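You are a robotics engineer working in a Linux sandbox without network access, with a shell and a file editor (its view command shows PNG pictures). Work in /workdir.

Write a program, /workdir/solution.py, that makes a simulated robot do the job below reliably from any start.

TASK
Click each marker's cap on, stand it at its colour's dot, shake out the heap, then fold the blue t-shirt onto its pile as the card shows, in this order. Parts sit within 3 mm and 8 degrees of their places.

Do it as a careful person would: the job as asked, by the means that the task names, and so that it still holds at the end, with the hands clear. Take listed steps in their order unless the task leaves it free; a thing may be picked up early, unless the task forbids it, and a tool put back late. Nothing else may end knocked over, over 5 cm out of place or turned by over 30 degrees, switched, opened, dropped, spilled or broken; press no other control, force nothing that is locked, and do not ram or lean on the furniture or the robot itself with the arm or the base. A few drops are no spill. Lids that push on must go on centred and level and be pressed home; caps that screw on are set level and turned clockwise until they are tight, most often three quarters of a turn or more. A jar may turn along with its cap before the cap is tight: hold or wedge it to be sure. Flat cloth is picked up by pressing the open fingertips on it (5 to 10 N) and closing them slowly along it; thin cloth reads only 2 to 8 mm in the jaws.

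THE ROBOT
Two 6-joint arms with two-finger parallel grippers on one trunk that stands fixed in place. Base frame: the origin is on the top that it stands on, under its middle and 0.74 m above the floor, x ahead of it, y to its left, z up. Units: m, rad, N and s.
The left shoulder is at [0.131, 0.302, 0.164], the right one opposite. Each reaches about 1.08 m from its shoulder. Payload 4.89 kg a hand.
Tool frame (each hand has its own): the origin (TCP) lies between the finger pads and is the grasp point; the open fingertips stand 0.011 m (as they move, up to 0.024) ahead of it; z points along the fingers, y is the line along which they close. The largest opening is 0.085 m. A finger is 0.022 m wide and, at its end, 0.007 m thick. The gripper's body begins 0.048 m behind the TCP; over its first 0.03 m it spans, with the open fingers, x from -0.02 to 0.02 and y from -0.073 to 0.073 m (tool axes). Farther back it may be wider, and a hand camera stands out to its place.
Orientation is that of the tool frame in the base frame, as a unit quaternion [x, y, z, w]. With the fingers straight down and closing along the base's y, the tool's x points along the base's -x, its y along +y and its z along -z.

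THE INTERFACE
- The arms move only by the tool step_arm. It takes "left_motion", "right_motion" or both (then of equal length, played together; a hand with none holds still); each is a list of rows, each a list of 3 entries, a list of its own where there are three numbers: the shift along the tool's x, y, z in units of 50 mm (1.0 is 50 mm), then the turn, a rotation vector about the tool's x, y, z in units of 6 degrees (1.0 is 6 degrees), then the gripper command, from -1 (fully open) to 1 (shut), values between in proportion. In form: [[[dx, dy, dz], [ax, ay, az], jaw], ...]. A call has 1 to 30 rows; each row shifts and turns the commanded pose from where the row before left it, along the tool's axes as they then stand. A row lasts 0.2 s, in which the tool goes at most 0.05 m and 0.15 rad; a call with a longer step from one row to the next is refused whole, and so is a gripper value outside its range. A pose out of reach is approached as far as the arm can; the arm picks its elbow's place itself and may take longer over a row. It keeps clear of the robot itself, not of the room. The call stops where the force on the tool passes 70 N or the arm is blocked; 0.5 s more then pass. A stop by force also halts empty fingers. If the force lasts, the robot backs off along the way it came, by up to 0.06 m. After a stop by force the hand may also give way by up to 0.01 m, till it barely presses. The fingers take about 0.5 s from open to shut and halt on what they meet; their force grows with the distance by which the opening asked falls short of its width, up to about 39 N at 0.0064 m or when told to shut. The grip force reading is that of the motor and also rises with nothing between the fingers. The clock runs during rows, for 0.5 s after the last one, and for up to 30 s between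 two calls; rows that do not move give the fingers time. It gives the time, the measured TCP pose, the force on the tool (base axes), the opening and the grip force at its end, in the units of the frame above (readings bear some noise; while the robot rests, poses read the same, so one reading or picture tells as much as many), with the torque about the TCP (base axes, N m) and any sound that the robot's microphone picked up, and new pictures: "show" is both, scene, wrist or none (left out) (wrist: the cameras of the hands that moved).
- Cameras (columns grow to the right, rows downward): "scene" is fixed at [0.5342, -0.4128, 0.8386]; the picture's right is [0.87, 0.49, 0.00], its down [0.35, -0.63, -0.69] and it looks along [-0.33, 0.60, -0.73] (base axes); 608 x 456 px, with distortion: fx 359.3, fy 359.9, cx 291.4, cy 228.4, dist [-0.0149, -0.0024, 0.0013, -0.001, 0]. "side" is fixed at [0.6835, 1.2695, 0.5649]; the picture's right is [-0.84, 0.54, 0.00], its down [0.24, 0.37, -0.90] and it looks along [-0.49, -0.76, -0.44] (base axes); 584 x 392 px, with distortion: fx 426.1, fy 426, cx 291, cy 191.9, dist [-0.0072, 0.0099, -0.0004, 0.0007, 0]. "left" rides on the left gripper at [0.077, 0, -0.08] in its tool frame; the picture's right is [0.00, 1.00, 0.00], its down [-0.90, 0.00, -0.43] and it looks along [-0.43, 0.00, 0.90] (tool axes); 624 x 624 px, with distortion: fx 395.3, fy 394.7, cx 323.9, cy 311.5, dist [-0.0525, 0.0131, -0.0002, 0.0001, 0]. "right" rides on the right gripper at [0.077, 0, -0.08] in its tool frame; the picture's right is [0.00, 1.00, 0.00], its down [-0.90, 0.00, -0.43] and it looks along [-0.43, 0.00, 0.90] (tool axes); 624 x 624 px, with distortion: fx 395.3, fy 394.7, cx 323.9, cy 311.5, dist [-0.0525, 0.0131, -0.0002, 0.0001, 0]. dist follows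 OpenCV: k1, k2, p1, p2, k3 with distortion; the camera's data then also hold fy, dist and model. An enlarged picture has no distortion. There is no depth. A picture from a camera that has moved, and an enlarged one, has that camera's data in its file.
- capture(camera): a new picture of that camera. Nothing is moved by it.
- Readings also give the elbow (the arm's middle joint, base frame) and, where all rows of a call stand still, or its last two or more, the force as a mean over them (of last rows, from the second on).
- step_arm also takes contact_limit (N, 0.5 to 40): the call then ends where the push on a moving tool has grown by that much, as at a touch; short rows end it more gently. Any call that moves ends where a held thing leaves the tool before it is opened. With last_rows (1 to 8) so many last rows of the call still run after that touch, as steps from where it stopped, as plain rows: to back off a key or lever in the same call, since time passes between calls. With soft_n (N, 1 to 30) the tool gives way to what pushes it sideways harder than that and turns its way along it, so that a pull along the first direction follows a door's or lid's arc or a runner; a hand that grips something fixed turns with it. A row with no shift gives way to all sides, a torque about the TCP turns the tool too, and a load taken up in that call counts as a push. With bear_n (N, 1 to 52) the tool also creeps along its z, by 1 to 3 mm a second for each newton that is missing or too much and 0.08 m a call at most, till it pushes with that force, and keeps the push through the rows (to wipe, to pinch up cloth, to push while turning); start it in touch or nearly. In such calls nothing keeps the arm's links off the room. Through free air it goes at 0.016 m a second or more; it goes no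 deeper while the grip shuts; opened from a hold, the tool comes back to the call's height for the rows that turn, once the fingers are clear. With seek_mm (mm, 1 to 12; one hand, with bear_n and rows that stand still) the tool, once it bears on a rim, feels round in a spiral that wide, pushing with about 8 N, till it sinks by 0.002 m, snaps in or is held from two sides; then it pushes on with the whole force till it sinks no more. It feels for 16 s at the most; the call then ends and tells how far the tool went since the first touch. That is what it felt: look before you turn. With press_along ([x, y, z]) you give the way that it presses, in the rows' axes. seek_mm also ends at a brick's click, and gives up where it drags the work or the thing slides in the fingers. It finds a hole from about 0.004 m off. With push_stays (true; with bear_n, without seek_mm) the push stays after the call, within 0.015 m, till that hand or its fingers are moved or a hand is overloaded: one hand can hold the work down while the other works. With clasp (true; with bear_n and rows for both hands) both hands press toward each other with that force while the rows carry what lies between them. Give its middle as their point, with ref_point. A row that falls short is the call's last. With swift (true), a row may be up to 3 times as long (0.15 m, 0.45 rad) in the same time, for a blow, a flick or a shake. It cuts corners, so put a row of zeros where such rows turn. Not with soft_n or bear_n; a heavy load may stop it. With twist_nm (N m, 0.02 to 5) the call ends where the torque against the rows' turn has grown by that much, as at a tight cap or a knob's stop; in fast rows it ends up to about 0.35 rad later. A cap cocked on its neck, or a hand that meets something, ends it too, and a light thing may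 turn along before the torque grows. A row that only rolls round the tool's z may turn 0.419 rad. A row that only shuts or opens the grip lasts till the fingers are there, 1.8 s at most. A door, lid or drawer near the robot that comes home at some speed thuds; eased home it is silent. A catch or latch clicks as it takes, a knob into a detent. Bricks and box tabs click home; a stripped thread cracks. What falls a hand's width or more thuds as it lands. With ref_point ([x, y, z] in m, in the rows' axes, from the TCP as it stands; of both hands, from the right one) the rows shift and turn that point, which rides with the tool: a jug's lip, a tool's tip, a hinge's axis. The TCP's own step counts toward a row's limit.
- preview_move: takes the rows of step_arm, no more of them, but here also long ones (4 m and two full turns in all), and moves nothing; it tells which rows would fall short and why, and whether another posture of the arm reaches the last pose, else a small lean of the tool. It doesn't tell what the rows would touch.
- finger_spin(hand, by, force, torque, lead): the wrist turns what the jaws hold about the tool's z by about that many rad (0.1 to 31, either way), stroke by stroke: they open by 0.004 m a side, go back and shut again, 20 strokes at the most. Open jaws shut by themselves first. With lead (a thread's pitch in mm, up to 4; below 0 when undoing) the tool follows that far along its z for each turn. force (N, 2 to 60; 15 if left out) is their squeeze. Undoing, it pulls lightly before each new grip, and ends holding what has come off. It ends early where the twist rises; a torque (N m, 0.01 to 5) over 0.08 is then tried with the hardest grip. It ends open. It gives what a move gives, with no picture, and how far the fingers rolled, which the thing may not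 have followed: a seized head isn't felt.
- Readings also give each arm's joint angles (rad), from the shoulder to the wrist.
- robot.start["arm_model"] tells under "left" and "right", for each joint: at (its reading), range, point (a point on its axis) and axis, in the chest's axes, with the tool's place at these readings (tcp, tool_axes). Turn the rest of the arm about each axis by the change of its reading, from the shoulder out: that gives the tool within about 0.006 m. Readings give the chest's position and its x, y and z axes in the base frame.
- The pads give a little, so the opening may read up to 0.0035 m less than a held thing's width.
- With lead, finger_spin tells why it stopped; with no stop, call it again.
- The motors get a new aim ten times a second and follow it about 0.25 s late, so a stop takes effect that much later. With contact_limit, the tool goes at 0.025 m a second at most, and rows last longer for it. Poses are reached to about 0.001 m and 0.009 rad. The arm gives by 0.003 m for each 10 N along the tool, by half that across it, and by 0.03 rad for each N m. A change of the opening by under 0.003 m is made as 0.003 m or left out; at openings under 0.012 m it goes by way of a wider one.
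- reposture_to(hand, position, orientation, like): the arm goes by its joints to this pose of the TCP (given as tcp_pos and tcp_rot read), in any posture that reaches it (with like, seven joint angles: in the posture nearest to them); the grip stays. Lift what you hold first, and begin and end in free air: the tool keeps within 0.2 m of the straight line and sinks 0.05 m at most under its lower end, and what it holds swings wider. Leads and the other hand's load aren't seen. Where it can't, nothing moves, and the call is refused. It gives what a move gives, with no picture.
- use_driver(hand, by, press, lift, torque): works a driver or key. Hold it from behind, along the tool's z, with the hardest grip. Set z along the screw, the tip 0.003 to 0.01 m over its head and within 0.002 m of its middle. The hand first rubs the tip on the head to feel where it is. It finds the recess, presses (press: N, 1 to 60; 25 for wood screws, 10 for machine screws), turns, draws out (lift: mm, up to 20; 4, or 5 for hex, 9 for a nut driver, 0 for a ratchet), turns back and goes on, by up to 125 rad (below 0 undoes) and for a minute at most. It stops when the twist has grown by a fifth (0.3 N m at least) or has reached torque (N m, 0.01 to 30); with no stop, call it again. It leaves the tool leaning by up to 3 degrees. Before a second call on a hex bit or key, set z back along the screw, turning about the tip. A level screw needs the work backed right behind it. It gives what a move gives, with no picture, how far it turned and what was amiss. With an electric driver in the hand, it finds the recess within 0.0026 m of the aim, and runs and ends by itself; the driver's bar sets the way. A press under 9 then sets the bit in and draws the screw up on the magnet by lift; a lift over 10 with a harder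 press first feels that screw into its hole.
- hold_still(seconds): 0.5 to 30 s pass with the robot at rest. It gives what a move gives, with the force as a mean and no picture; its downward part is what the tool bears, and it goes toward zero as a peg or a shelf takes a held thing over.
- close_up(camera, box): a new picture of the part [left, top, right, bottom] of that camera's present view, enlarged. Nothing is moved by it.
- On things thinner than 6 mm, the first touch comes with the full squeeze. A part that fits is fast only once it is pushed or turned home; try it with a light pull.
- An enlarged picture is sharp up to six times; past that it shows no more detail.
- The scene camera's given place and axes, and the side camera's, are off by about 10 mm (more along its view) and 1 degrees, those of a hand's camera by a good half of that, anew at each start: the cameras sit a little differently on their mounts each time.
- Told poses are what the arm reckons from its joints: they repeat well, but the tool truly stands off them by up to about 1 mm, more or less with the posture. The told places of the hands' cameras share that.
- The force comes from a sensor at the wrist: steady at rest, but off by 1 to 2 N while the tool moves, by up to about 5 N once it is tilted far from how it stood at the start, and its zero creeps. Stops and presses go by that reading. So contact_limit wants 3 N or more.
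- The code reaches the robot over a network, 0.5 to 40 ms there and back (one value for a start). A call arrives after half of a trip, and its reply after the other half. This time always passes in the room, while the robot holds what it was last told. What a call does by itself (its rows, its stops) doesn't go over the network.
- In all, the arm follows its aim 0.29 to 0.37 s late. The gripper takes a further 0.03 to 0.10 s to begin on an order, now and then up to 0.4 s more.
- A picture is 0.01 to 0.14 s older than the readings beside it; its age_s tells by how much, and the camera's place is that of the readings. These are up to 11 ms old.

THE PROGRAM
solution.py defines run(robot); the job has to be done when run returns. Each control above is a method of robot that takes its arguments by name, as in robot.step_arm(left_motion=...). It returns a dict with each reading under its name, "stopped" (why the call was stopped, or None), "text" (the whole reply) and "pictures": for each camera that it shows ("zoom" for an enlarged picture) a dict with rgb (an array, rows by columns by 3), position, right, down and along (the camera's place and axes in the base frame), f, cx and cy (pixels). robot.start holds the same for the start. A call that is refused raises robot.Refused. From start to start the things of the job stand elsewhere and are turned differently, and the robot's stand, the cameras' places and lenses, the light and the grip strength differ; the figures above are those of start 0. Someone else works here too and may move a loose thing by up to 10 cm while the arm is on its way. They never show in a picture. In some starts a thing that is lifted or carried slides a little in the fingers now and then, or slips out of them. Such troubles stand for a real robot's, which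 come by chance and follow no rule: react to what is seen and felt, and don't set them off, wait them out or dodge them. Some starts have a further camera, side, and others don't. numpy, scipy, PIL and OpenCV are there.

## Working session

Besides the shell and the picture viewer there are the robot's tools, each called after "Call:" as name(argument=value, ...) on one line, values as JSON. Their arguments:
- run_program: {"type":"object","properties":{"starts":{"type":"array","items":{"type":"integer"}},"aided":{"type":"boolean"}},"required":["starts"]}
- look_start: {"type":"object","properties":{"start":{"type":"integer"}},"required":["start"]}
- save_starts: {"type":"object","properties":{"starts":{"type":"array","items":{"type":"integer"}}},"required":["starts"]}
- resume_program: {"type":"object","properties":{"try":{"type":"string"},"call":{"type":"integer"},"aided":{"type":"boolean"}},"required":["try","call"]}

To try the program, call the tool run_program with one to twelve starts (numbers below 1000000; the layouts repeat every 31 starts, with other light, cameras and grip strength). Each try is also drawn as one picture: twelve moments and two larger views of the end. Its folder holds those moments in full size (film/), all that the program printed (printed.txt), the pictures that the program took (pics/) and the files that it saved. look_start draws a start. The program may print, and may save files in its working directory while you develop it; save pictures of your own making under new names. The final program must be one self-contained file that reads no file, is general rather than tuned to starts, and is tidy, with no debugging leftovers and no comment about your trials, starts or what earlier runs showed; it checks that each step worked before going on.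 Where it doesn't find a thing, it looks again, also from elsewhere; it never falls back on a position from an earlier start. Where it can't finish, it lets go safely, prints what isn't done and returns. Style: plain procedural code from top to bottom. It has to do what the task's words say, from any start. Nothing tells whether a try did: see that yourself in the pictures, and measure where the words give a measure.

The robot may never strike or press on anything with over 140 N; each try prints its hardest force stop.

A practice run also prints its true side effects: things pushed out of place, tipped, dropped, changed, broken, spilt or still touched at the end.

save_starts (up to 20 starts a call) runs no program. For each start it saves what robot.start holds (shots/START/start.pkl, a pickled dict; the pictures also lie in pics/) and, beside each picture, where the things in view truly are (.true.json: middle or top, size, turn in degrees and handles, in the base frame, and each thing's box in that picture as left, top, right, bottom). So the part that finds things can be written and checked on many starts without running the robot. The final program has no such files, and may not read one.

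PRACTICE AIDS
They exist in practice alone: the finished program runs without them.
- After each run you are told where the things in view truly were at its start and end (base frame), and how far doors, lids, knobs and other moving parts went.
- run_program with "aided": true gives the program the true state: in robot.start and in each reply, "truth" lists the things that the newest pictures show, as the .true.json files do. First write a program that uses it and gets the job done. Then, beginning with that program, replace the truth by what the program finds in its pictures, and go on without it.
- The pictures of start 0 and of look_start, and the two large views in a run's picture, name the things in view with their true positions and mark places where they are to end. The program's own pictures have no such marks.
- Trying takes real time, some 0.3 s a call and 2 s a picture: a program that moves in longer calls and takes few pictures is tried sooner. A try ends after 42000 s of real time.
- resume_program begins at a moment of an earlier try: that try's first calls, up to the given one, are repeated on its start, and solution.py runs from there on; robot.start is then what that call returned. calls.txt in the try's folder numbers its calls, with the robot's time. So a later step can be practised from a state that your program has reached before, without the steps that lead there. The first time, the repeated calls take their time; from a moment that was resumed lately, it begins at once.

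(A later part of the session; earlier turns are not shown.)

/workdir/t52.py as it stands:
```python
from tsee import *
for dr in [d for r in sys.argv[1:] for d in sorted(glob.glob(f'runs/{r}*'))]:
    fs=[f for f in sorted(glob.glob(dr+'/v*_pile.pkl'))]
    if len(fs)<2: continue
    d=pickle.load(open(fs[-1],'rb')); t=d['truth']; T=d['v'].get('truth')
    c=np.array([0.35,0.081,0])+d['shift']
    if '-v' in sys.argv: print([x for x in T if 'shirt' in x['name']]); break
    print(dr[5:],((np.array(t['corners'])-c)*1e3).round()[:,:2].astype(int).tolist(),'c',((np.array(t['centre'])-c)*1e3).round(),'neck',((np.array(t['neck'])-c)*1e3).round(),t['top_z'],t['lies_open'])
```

```bash
cd /workdir && python lg2.py 077 && python t52.py 077 && python all2.py 077; grep -h RESULT runs/077*/log.txt
```

```text
== 077_start63 !STUCK a cap or marker isnt in the fingers [click_cap, pick, check_hold] 191.6! Pl0=60@514 Pr15=41@554 L0.45/0.46 
  <0.00u 90:0.99 93:0.70> Pr31=55,l15=19@606 
  <0.76d 95:0.92 101:0.99> S3,21 S4,36 
  <0.90d 97:0.93 101:1.00> S2,16 
  <0.96d 100:0.94 102:1.00> Pr30=24,l45=19@711 chk[0.81 0.97 -0.009 0.018] Pr0=24,l0=31@740 chk[0.85 0.96 -0.007 0.016] Pr15=60,l15=29@781 neck[0.002 0.003] Pl0=91,r-15=77@840 !on pile [-0.119  0.121 -0.105  0.122] [-0.014  0.001]! H76/82/66/62(62,0)
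== 077_start64 Pl-1=58@436 Pr16=19@472 L0.43/0.46 
  <0.00u 95:1.00 105:0.61> Pr15=48,l15=16@517 
  <0.71d 96:0.92 97:1.00> S3,51 S6,25 
  <0.76d 97:0.89 97:1.00> S0,33 S6,21 
  <0.91d 95:0.86 96:1.00> Pr15=19,l59=26@639 chk[0.69 0.77 -0.003 0.056] Pr0=26,l0=26@664 chk[0.81 0.84 -0.004 0.034] Pr3=70,l30=45@707 neck[-0.008  0.   ] Pl0=90,r-14=90@759 !on pile [-0.109  0.121 -0.107  0.123] [-0.008  0.009]! H78/88/73/70(109,46)
== 077_start67 !STUCK a cap or marker isnt in the fingers [click_cap, pick, check_hold] 61.2! Pl0=43@526 Pr15=51@568 L0.45/0.47 
  <0.00u 90:1.00 94:0.69> Pr30=39,l15=20@622 
  <0.72d 96:0.99 101:0.90> S5,14 S13,10 
  <0.97d 97:1.00 98:0.98> Pr31=23,l45=20@690 chk[0.84 0.99 -0.008 0.015] Pr-15=31,l-15=27@722 chk[0.72 0.99 -0.003 0.016] Pr31=51,l0=55@765 neck[-0.001  0.019] Pl-1=66,r-14=101@821 !on pile [-0.123  0.126 -0.117  0.109] [-0.012 -0.025]! !STUCK the shirt doesnt lie face up and square on the pile [fold, check_pile] 852.2! !STUCK the shirt isnt folded [fold_shirt] 855.8!
== 077_start68 Pl0=69@432 Pr15=23@469 L0.45/0.47 
  <0.00u 91:0.96 80:0.69> Pr46=69,l0=23@524 
  <0.61d 86:0.81 93:0.89> S2,58 S10,62 
  <0.99d 94:0.92 93:0.94> Pr-15=0,l58=23@607 Pr-15=0,l58=23@616 Pr-15=0,l58=23@624 !STUCK the fingers didnt get hold of the shirt [fold, fold_side, pinch] 624.5! 
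  <0.98d 94:0.92 93:0.90> Pr-15=0,l58=26@655 Pr-15=0,l58=26@664 Pr-15=0,l58=26@674 !STUCK the fingers didnt get hold of the shirt [fold, fold_side, pinch] 673.7! 
  <0.96d 94:0.92 93:0.87> Pr-15=0,l58=26@702 Pr-15=0,l58=26@711 Pr-15=0,l58=26@721 !STUCK the fingers didnt get hold of the shirt [fold, fold_side, pinch] 720.7! 
  <0.94d 94:0.92 93:0.87> Pr-15=0,l59=20@751 Pr-15=0,l59=20@760 Pr-15=0,l59=20@770 !STUCK the fingers didnt get hold of the shirt [fold, fold_side, pinch] 769.5! !STUCK the shirt isnt folded [fold_shirt] 774.0!
== 077_start69 Pl0=69@431 Pr16=15@464 L0.44/0.46 
  <0.00u 91:1.00 107:0.73> Pr30=36,l0=24@510 
  <0.68d 97:0.87 95:1.00> S10,12 S20,14 
  <0.96d 98:0.92 97:1.00> Pr15=24,l46=69@588 chk[0.81 0.92 -0.003 0.029] Pr15=24,l0=48@623 chk[0.80 1.00 -0.001 0.012] Pr17=57,l15=60@663 neck[-0.006 -0.   ] Pl-1=81,r-14=105@718 !on pile [-0.119  0.121 -0.115  0.116] [-0.011  0.002]! H74/89/65/65(15,0) H73/85/64/64(66,0)
== 077_start70 Pl0=68@457 Pr15=25@493 L0.47/0.48 
  <0.00u 89:1.00 87:0.60> Pr30=43,l15=47@547 
  <0.59d 96:0.99 107:0.86> S5,26 S12,41 
  <0.75d 97:0.99 102:1.00> S3,32 S0,15 
  <0.92d 101:0.99 102:0.98> Pr16=32,l45=43@669 chk[0.61 0.88 -0.006 0.030] Pr15=25,l0=43@702 chk[0.89 0.97 -0.004 0.017] Pr18=72,l15=47@740 neck[-0.004 -0.008] Pl0=83,r-14=79@795 !on pile [-0.111  0.121 -0.112  0.11 ] [-0.016  0.002]! H75/87/64/64(11,158)
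== 077_start71 !STUCK there is no room to look [add_view, lookout] 54.2! Pl0=35@535 Pr15=43@576 L0.47/0.48 
  <0.00u 93:0.96 90:0.63> Pr30=59,l0=19@633 !STUCK stopped in row 6 (right hand): the arm was blocked (arm near the robots body) [spread, lay, go, play] 647.2! 
  <0.41d 117:0.53 103:0.77> Pl15=35@674 Pr16=19@710 L0.51/0.51 
  <0.46d 96:0.60 127:0.61> Pl0=0@760 Pl0=19@768 !STUCK an arm cant reach the shirt [shake_out, pinch, plan] 786.0! 
  <0.32d 124:0.66 78:0.54> Pl0=16@823 Pr15=19@849 L0.52/0.50 !STUCK the shirt isnt folded [fold_shirt] 868.5!
== 077_start73 !STUCK there is no room to look [add_view, lookout] 55.6! Pl0=35@518 Pr15=24@554 L0.46/0.47 
  <0.00u 90:0.96 94:0.68> Pr31=33,l-30=15@602 
  <0.77d 96:0.84 99:1.00> S4,12 S13,17 
  <0.91d 97:0.87 98:1.00> Pr30=24,l45=33@683 chk[0.67 0.73 -0.004 0.058] Pr15=20,l0=59@717 chk[0.78 0.93 -0.002 0.022] Pr16=53,l15=59@756 neck[ 0.008 -0.013] Pl0=77,r-14=84@813 !on pile [-0.116  0.114 -0.103  0.109] [-0.014  0.018]! H77/91/67/71(193,59) H76/86/67/65(89,49)
== 077_start76 !STUCK a cap or marker isnt in the fingers [click_cap, pick, check_hold] 209.1! Pl0=51@526 Pr15=45@565 L0.43/0.47 
  <0.00u 95:0.98 74:0.69> Pr-15=45,l15=16@619 
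  <0.76d 91:0.71 92:0.96> S7,11 S15,0 
  <0.92d 92:0.71 93:1.00> Pr16=29,l58=40@710 chk[0.69 0.85 -0.006 0.075] Pr0=24,l1=48@746 chk[0.71 0.90 -0.001 0.027] !STUCK the collar isnt in the middle [fold] 763.0! 
  <0.39d 96:0.58 92:0.60> Pl0=51@796 Pr45=0@824 Pr45=19@833 L0.58/0.48 !STUCK the shirt isnt folded [fold_shirt] 850.2!
== 077_start77 !STUCK the yellow cap doesnt click on [click_cap] 221.3! !STUCK a cap or marker isnt in the fingers [click_cap, move_into_the_open, pick, check_hold] 346.8! !STUCK a cap or marker isnt in the fingers [click_cap, pick, check_hold] 503.4! !STUCK there is no room to look [add_view, lookout] 548.0! !STUCK the marker block has been moved [stand] 850.4! !STUCK stopped in row 4 (right hand): the held thing left the tool [lay_down, travel, play] 859.9! !STUCK stopped in row 12 (right hand): the force on the tool passed its limit at 70 N (the readings are from after the stop) [lay_down, travel, play] 8! !STUCK stopped in row 3 (right hand): the force on the tool passed its limit at 81 N (the readings are from after the stop) [lay_down, travel, play] 86! !STUCK a cap or marker cant be put down [put_rods_down] 864.5! !STUCK there is no room to look [add_view, lookout] 892.7! !STUCK there is no room to look [add_view, lookout] 956.0! !STUCK there is no room to look [add_view, lookout] 998.7! !STUCK there is no room to look [add_view, lookout] 1101.6! !STUCK there is no room to look [add_view, lookout] 1224.2! !STUCK there is no room to look [add_view, lookout] 1349.8! !STUCK there is no room to look [add_view, lookout] 1483.7! !STUCK there is no room to look [add_view, lookout] 1746.4! !STUCK there is no room to look [add_view, lookout] 1800.1! !STUCK the marker block has been moved [stand] 1836.2! !STUCK there is no room to look [add_view, lookout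] 1877.5! !STUCK there is no room to look [add_view, lookout] 1986.8! !STUCK the right arm finds no free way [put_block_back, slide_block, travel] 2063.7!
== 077_start78 Pl0=48@492 Pr-15=24@523 L0.45/0.47 
  <0.00u 92:1.00 90:0.70> Pr31=48,l15=32@570 
  <0.56d 99:0.89 104:0.93> Pr15=24,l15=48@611 !STUCK stopped in row 8 (left hand): the arm was blocked (arm near the robots body) [spread, lay, go, play] 623.3! !STUCK an arm fell short of its goal [put_shirt_down, release, go, play] 624.8! !STUCK an arm fell short of its goal [release, go, play] 626.5! 
  <0.00u 106:0.94 87:0.78> Pr15=24,l15=28@651 
  <0.58d 106:0.90 91:0.78> !STUCK the shirts corner isnt where it should be [spread, hem_hold, corner_at] 675.9! 
  <0.59d 106:0.90 91:0.80> Pl0=52@710 Pr0=20@738 L0.57/0.55 
  <0.33d 100:0.60 95:0.63> Pl0=24@786 Pr14=16@815 L0.55/0.54 !STUCK the shirt isnt folded [fold_shirt] 833.8!
== 077_start80 Pl0=36@484 Pr15=49@523 L0.45/0.47 
  <0.00u 92:1.00 90:0.61> Pr31=40,l0=36@577 
  <0.83d 99:0.94 100:0.99> S10,17 
  <0.93d 99:0.94 100:0.99> Pr30=49,l45=23@640 chk[0.79 0.95 -0.005 0.023] Pr16=36,l0=23@674 chk[0.81 1.00 -0.002 0.015] Pr15=49,l15=32@718 neck[0.004 0.001] Pl0=85,r-14=85@775 !on pile [-0.109  0.135 -0.12   0.106] [-0.032  0.004]! !STUCK the shirt doesnt lie face up and square on the pile [fold, check_pile] 805.4! !STUCK the shirt isnt folded [fold_shirt] 809.1!
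077_start63 [[121, -83], [94, 116], [-113, 119], [-111, -102]] c [ 6.  8. 62.] neck [-106.   -7.   60.] 0.082 0.28
077_start64 [[106, -93], [97, 114], [-106, 122], [-98, -93]] c [ 5.  9. 63.] neck [-101.   -5.   58.] 0.086 0.26
077_start67 [[121, 84], [-96, 100], [-107, -105], [109, -117]] c [ 12. -15.  62.] neck [-108.  -30.   68.] 0.085 0.28
077_start69 [[109, 104], [-108, 95], [-111, -102], [112, -97]] c [ 8. -1. 62.] neck [-104.   -2.   58.] 0.086 0.28
077_start70 [[108, -103], [103, 101], [-115, 93], [-107, -112]] c [ 6. -1. 63.] neck [-101.   -0.   57.] 0.088 0.27
077_start73 [[113, -103], [114, 97], [-103, 107], [-105, -90]] c [ 9. -0. 63.] neck [-103.   18.   76.] 0.096 0.26
077_start80 [[109, -97], [94, 102], [-96, 108], [-106, -118]] c [-2. -2. 63.] neck [-114.  -10.   54.] 0.082 0.28
RESULT [] True 896.7
RESULT [] True 831.0
RESULT [] False 874.1
RESULT [] False 794.2
RESULT [] True 793.5
RESULT [] True 871.9
RESULT [] False 908.4
RESULT [] True 910.9
RESULT [] False 868.9
RESULT ['red', 'yellow', 'green', 'purple'] False 2071.4
RESULT [] False 852.8
RESULT [] False 829.8
```

View /workdir/tmp/a.png

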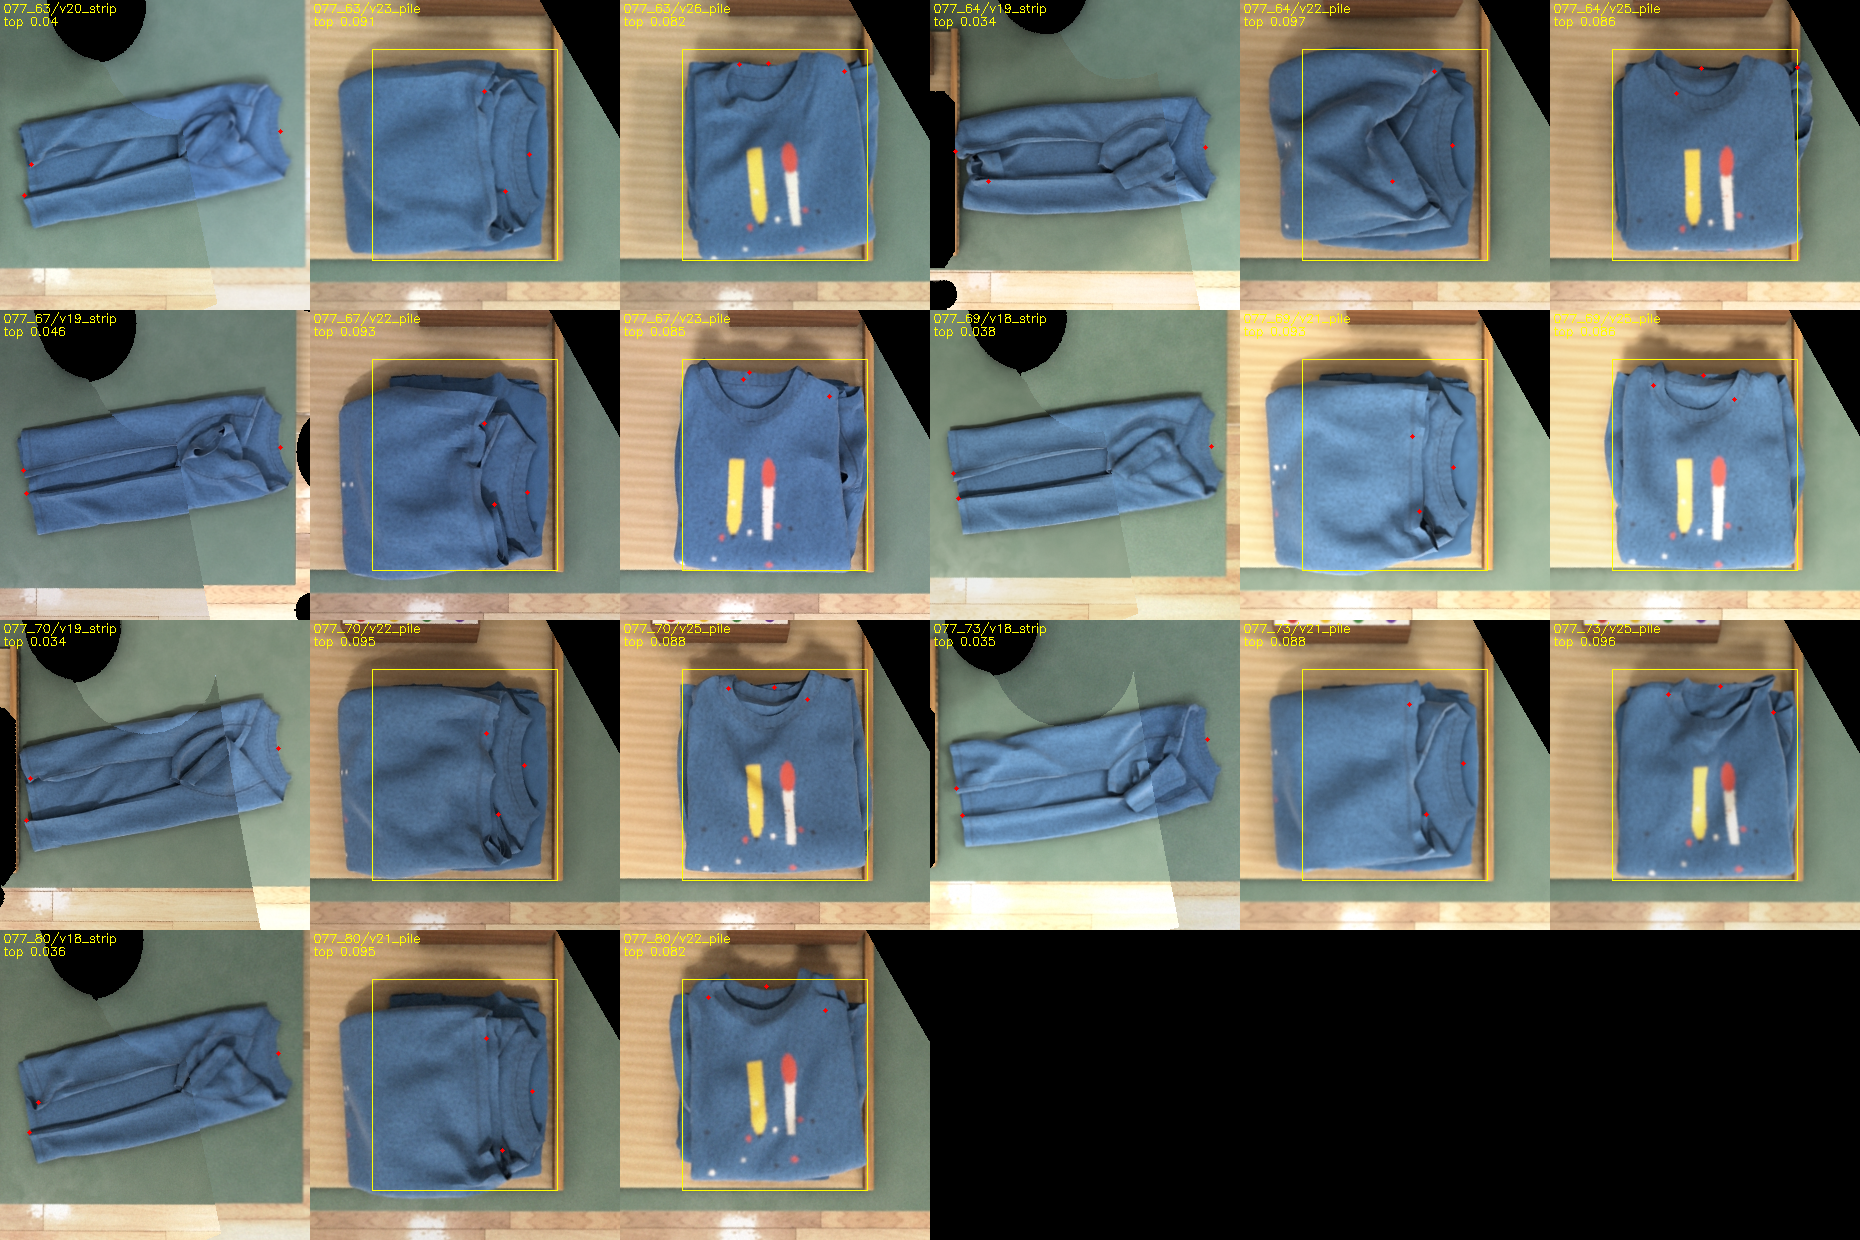

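```bash
cd /workdir && cut -c1-260 runs/077_start77/log.txt | head -120
```

```text
[survey] t=41.1 wall=66 | l [0.34, 0.719, 0.32] F[-0.1, 0.2, 0.0] w0.0851 | r [0.267, -0.221, 0.159] F[0.7, 0.5, -1.4] w0.0851
   truth survey {'corners': [[0.166, 0.93, -0.034], [0.127, 1.06, -0.033], [-0.02, 0.993, -0.03], [-0.001, 0.846, -0.036]], 'top_z': 0.088, 'own_corners': [[0.063, 0.875, -0.038], [0.043, 0.951, -0.039], [0.164, 0.974, -0.039], [-0.006, 0.894, -0.037]], 'lies_
survey 4 
   ('red', 'cap') [ 0.227 -0.108  0.018] [1.    0.016 0.   ] 0.0003 True 
   ('red', 'marker') [ 0.341 -0.136  0.017] [-0.006  1.     0.   ] 0.0005 True 
   ('yellow', 'marker') [ 0.451 -0.136  0.017] [-0.003  1.     0.   ] 0.0008 True 
   ('yellow', 'cap') [ 0.054 -0.104  0.009] [-0.839  0.545  0.   ] 0.0004 True 
   ('green', 'cap') [ 0.216 -0.193  0.018] [-0.996  0.086  0.   ] 0.0004 True 
   ('green', 'marker') [ 0.286 -0.137  0.017] [-0.  1.  0.] 0.0007 True 
   ('purple', 'marker') [ 0.396 -0.136  0.017] [-0.005  1.     0.   ] 0.0006 True 
   ('purple', 'cap') [ 0.121 -0.237  0.009] [0.901 0.434 0.   ] 0.0007 True
pick right red cap moved [0. 0. 0.] z [ 0.243  0.089 -0.966] x [ 0.97  -0.006  0.244] 0.0345 56.9
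[lifted] t=62.4 wall=97 | l [0.34, 0.719, 0.32] F[-0.1, 0.2, -0.1] w0.0851 | r [0.21, -0.114, 0.111] F[0.8, 0.6, 0.1] w0.0184
[mouth] t=62.4 wall=98 | l [0.34, 0.719, 0.32] F[-0.1, 0.2, -0.1] w0.0851 | r [0.21, -0.114, 0.111] F[0.8, 0.6, 0.1] w0.0184
   truth mouth {'corners': [[0.166, 0.93, -0.034], [0.127, 1.06, -0.033], [-0.02, 0.993, -0.03], [-0.001, 0.846, -0.036]], 'top_z': 0.088, 'own_corners': [[0.063, 0.875, -0.038], [0.043, 0.951, -0.039], [0.164, 0.974, -0.039], [-0.006, 0.894, -0.037]], 'lies_o
mouth away
pick left red marker moved [0. 0. 0.] z [ 0.  0. -1.] x [-0.006  1.     0.   ] 0.0345 73.8
[lifted] t=80.4 wall=120 | l [0.34, -0.154, 0.109] F[-0.1, 0.3, -0.3] w0.0187 | r [0.4, -0.3, 0.09] F[-1.6, -0.4, -0.7] w0.0184
meeting 0.012894936864138597 [-0.5   -0.866  0.   ] [-0.612  0.354 -0.707] [ 0.475 -0.55  -0.687]
short by 0.0012 1.7098076211353328
   ## step_arm heard: snap 
heard snap 20 -0.0006
laid [ 0.34  -0.119  0.019] [0. 1. 0.] [ 0.    -0.    -0.001]
pick right yellow cap moved [0. 0. 0.] z [-0.243  0.089 -0.966] x [ 0.803 -0.54  -0.252] 0.0345 122.5
[lifted] t=128.5 wall=171 | l [0.358, 0.58, 0.091] F[0.0, -0.3, 0.2] w0.0320 | r [0.069, -0.109, 0.101] F[-0.3, 0.1, -0.5] w0.0187
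[mouth] t=128.5 wall=171 | l [0.358, 0.58, 0.091] F[0.0, -0.3, 0.2] w0.0320 | r [0.069, -0.109, 0.101] F[-0.3, 0.1, -0.5] w0.0187
   truth mouth {'corners': [[0.166, 0.93, -0.034], [0.127, 1.06, -0.033], [-0.02, 0.993, -0.03], [-0.001, 0.846, -0.036]], 'top_z': 0.088, 'own_corners': [[0.063, 0.875, -0.038], [0.043, 0.951, -0.039], [0.164, 0.974, -0.039], [-0.006, 0.894, -0.037]], 'lies_o
mouth away
pick left yellow marker moved [0. 0. 0.] z [ 0.  0. -1.] x [-0.003  1.     0.   ] 0.0345 138.7
[lifted] t=144.3 wall=191 | l [0.451, -0.154, 0.11] F[0.0, 0.1, -0.3] w0.0187 | r [0.4, -0.3, 0.09] F[-1.6, -0.5, -0.9] w0.0184
meeting 0.02235880060450817 [0.866 0.5   0.   ] [ 0.351 -0.614 -0.707] [-0.559  0.468 -0.685]
short by 0.0371 0.7330127018922192
heard  1 0.0371
   ## step_arm the right tool went since the first touch: [-0.0268, -0.0106, -0.0037] 
felt 0.0091 [-3.78   2.31  -3.078] 163.1
short by 0.009 1.2160254037844385
heard  5 0.01
   ## step_arm the right tool went since the first touch: [-0.0008, -0.0004, 0.0002] 
felt 0.0101 [-6.749  0.109 -3.278] 181.8
short by 0.0101 0.5732050807568878
heard  1 0.0101
[no click] t=182.8 wall=245 | l [0.269, -0.136, 0.098] F[2.8, 1.4, 5.0] w0.0187 | r [0.37, -0.104, 0.095] F[0.2, 0.8, -2.3] w0.0184
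meeting 0.014133908644069264 [ 0.5   -0.866  0.   ] [ 0.611  0.356 -0.707] [-0.468 -0.559 -0.685]
short by 0.0273 -0.647372055837118
heard  -1 0.0273
   ## step_arm the right tool went since the first touch: [-0.001, 0.0015, 0.0009] 
felt 0.026 [-1.499  1.254  1.222] 215.9
short by 0.0261 -0.3875644347017866
heard  0 0.0261
[no click] t=216.9 wall=296 | l [0.294, -0.055, 0.096] F[1.6, 3.0, 2.6] w0.0187 | r [0.371, -0.139, 0.099] F[-3.2, -1.4, 0.5] w0.0184
Setback: the yellow cap doesn't click on.
STUCK the yellow cap doesn't click on ['click_cap'] 221.3
laid [ 0.15  -0.1    0.019] [1. 0. 0.] [0.    0.001 0.002]
laid [ 0.45  -0.14   0.019] [0. 1. 0.] [0. 0. 0.]
[survey] t=271.4 wall=360 | l [0.341, 0.719, 0.321] F[-0.5, 0.8, -0.6] w0.0331 | r [0.261, -0.213, 0.185] F[0.4, 0.3, -1.2] w0.0848
   truth survey {'corners': [[0.166, 0.93, -0.034], [0.127, 1.06, -0.033], [-0.02, 0.993, -0.03], [-0.001, 0.846, -0.036]], 'top_z': 0.088, 'own_corners': [[0.063, 0.875, -0.038], [0.043, 0.951, -0.039], [0.164, 0.974, -0.039], [-0.006, 0.894, -0.037]], 'lies_
survey 4 
   ('red', 'capped') [ 0.339 -0.118  0.018] [-0.01  1.    0.  ] 0.0005 True 
   ('yellow', 'marker') [ 0.45  -0.14   0.017] [-0.009  1.     0.   ] 0.0008 True 
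   ('yellow', 'cap') [ 0.143 -0.1    0.018] [ 1.     0.008 -0.   ] 0.0003 True 
   ('green', 'cap') [ 0.215 -0.193  0.018] [-0.996  0.085  0.   ] 0.0004 True 
   ('green', 'marker') [ 0.286 -0.136  0.017] [-0.004  1.     0.   ] 0.0007 True 
   ('purple', 'marker') [ 0.396 -0.136  0.017] [-0.003  1.     0.   ] 0.0007 True 
   ('purple', 'cap') [ 0.121 -0.237  0.009] [0.898 0.439 0.   ] 0.0006 True
block [0.03  0.014 0.118 0.181] 0.00018354399941555855
pick right yellow cap moved [0. 0. 0.] z [ 0.  0. -1.] x [-1.    -0.008  0.   ] 0.0345 286.4
[lifted] t=291.8 wall=378 | l [0.341, 0.719, 0.321] F[-0.2, 0.4, -0.4] w0.0331 | r [0.144, -0.1, 0.11] F[0.1, 0.0, 0.1] w0.0184
[mouth] t=291.8 wall=378 | l [0.341, 0.719, 0.321] F[-0.2, 0.4, -0.4] w0.0331 | r [0.144, -0.1, 0.11] F[0.1, 0.0, 0.1] w0.0184
   truth mouth {'corners': [[0.166, 0.93, -0.034], [0.127, 1.06, -0.033], [-0.02, 0.993, -0.03], [-0.001, 0.846, -0.036]], 'top_z': 0.088, 'own_corners': [[0.063, 0.875, -0.038], [0.043, 0.951, -0.039], [0.164, 0.974, -0.039], [-0.006, 0.894, -0.037]], 'lies_o
mouth near
pick left yellow marker moved [0. 0. 0.] z [ 0.  0. -1.] x [-0.009  1.     0.   ] 0.0345 299.1
[lifted] t=305.6 wall=395 | l [0.45, -0.157, 0.11] F[-1.0, 0.5, -0.4] w0.0187 | r [0.401, -0.299, 0.09] F[-0.9, -0.1, -0.5] w0.0184
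meeting 0.01770285145276434 [0.866 0.5   0.   ] [ 0.352 -0.613 -0.707] [-0.355  0.611 -0.707]
short by 0.0008 2.4052558883257653
   ## step_arm heard: snap 
heard snap 19 -0.0007
laid [ 0.45  -0.119  0.019] [0. 1. 0.] [ 0.     0.    -0.001]
pick right green cap moved [0. 0. 0.] z [ 0.  0. -1.] x [-0.085 -0.996  0.   ] 0.058 341.1
[lifted] t=346.8 wall=440 | l [0.362, 0.58, 0.091] F[-0.5, 0.4, -0.2] w0.0324 | r [0.215, -0.188, 0.107] F[0.1, 0.7, -0.2] w0.0000
Setback: a cap or marker isn't in the fingers.
STUCK a cap or marker isn't in the fingers ['click_cap', 'move_into_the_open', 'pick', 'check_hold'] 346.8
[survey] t=364.0 wall=456 | l [0.34, 0.72, 0.321] F[-0.5, -0.1, 0.2] w0.0353 | r [0.252, -0.2, 0.189] F[0.7, 0.2, -1.4] w0.0848
   truth survey {'corners': [[0.166, 0.93, -0.034], [0.127, 1.06, -0.033], [-0.02, 0.993, -0.03], [-0.001, 0.846, -0.036]], 'top_z': 0.088, 'own_corners': [[0.063, 0.875, -0.038], [0.043, 0.951, -0.039], [0.164, 0.974, -0.039], [-0.006, 0.894, -0.037]], 'lies_
survey 4 
   ('red', 'capped') [ 0.339 -0.118  0.018] [0.009 1.    0.   ] 0.0005 True 
   ('yellow', 'capped') [ 0.45  -0.118  0.018] [0. 1. 0.] 0.0007 True 
   ('green', 'cap') [ 0.246 -0.143  0.018] [0.019 1.    0.   ] 0.0007 True 
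   ('green', 'marker') [ 0.286 -0.136  0.017] [-0.004  1.     0.   ] 0.0007 True 
   ('purple', 'marker') [ 0.396 -0.136  0.017] [-0.002  1.     0.   ] 0.0007 True 
   ('purple', 'cap') [ 0.121 -0.237  0.009] [0.899 0.438 0.   ] 0.0005 True
block [-0.002 -0.043 -0.022 -0.101] 0.0002841521809647807
pick right green cap moved [0. 0. 0.] z [ 0.  0. -1.] x [0.019 1.    0.   ] 0.0345 378.8
[lifted] t=384.2 wall=473 | l [0.34, 0.72, 0.321] F[-0.6, 0.1, 0.0] w0.0353 | r [0.246, -0.144, 0.109] F[-0.1, 0.4, -0.1] w0.0187
[mouth] t=384.2 wall=474 | l [0.34, 0.72, 0.321] F[-0.6, 0.1, 0.0] w0.0353 | r [0.246, -0.144, 0.109] F[-0.1, 0.4, -0.1] w0.0187
   truth mouth {'corners': [[0.166, 0.93, -0.034], [0.127, 1.06, -0.033], [-0.02, 0.993, -0.03], [-0.001, 0.846, -0.036]], 'top_z': 0.088, 'own_corners': [[0.063, 0.875, -0.038], [0.043, 0.951, -0.039], [0.164, 0.974, -0.039], [-0.006, 0.894, -0.037]], 'lies_o
mouth away
pick left green marker moved [0. 0. 0.] z [ 0.  0. -1.] x [ 0.004 -1.     0.   ] 0.0345 393.9
[lifted] t=400.4 wall=493 | l [0.285, -0.154, 0.11] F[-0.4, -0.1, 0.0] w0.0187 | r [0.401, -0.299, 0.089] F[-0.9, -0.3, -0.6] w0.0187
meeting 0.019233497044576765 [-0.5   -0.866  0.   ] [-0.614  0.35  -0.707] [ 0.001  0.002 -1.   ]
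short by 0.0143 0.023205080756887552
heard  0 0.0143
   ## step_arm the right tool went since the first touch: [0.0006, 0.0014, 0.0002] 
felt 0.0008 [1.318 2.755 0.3  ] 431.4
short by 0.0014 0.6624355652982131
   ## step_arm heard: snap 
heard snap 24 -0.0006
laid [ 0.285 -0.119  0.019] [0. 1. 0.] [ 0.001  0.    -0.002]
pick right purple cap moved [0. 0. 0.] z [ 0.219 -0.449 -0.866] x [-0.38   0.778 -0.5  ] 0.048 465.2
[lifted] t=471.2 wall=573 | l [0.362, 0.58, 0.092] F[-0.6, -0.5, -0.1] w0.0324 | r [0.112, -0.22, 0.097] F[-1.1, -0.4, 0.6] w0.0419
laid [ 0.15  -0.1    0.019] [1. 0. 0.] [ 0.    -0.    -0.002]
pick right purple cap moved [ 0.001 -0.003  0.   ] z [ 0.  0. -1.] x [-1.     0.003  0.   ] 0.0345 485.9
[lifted] t=491.5 wall=592 | l [0.362, 0.58, 0.092] F[-0.5, -0.1, -0.3] w0.0324 | r [0.151, -0.102, 0.11] F[0.2, 0.2, -0.5] w0.0184
[mouth] t=491.5 wall=592 | l [0.362, 0.58, 0.092] F[-0.5, -0.1, -0.3] w0.0324 | r [0.151, -0.102, 0.11] F[0.2, 0.2, -0.5] w0.0184
   truth mouth {'corners': [[0.166, 0.93, -0.034], [0.127, 1.06, -0.033], [-0.02, 0.993, -0.03], [-0.001, 0.846, -0.036]], 'top_z': 0.088, 'own_corners': [[0.063, 0.875, -0.038], [0.043, 0.951, -0.039], [0.164, 0.974, -0.039], [-0.006, 0.894, -0.037]], 'lies_o
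mouth near
pick left purple marker moved [0. 0. 0.] z [ 0.  0. -1.] x [-0.002  1.     0.   ] 0.0345 497.7
[lifted] t=503.4 wall=605 | l [0.396, -0.155, 0.109] F[-0.2, 0.3, -0.3] w0.0000 | r [0.401, -0.299, 0.089] F[-1.1, -0.7, -0.5] w0.0184
Setback: a cap or marker isn't in the fingers.
STUCK a cap or marker isn't in the fingers ['click_cap', 'pick', 'check_hold'] 503.4
laid [ 0.15  -0.07   0.019] [1. 0. 0.] [-0.    -0.    -0.001]
```

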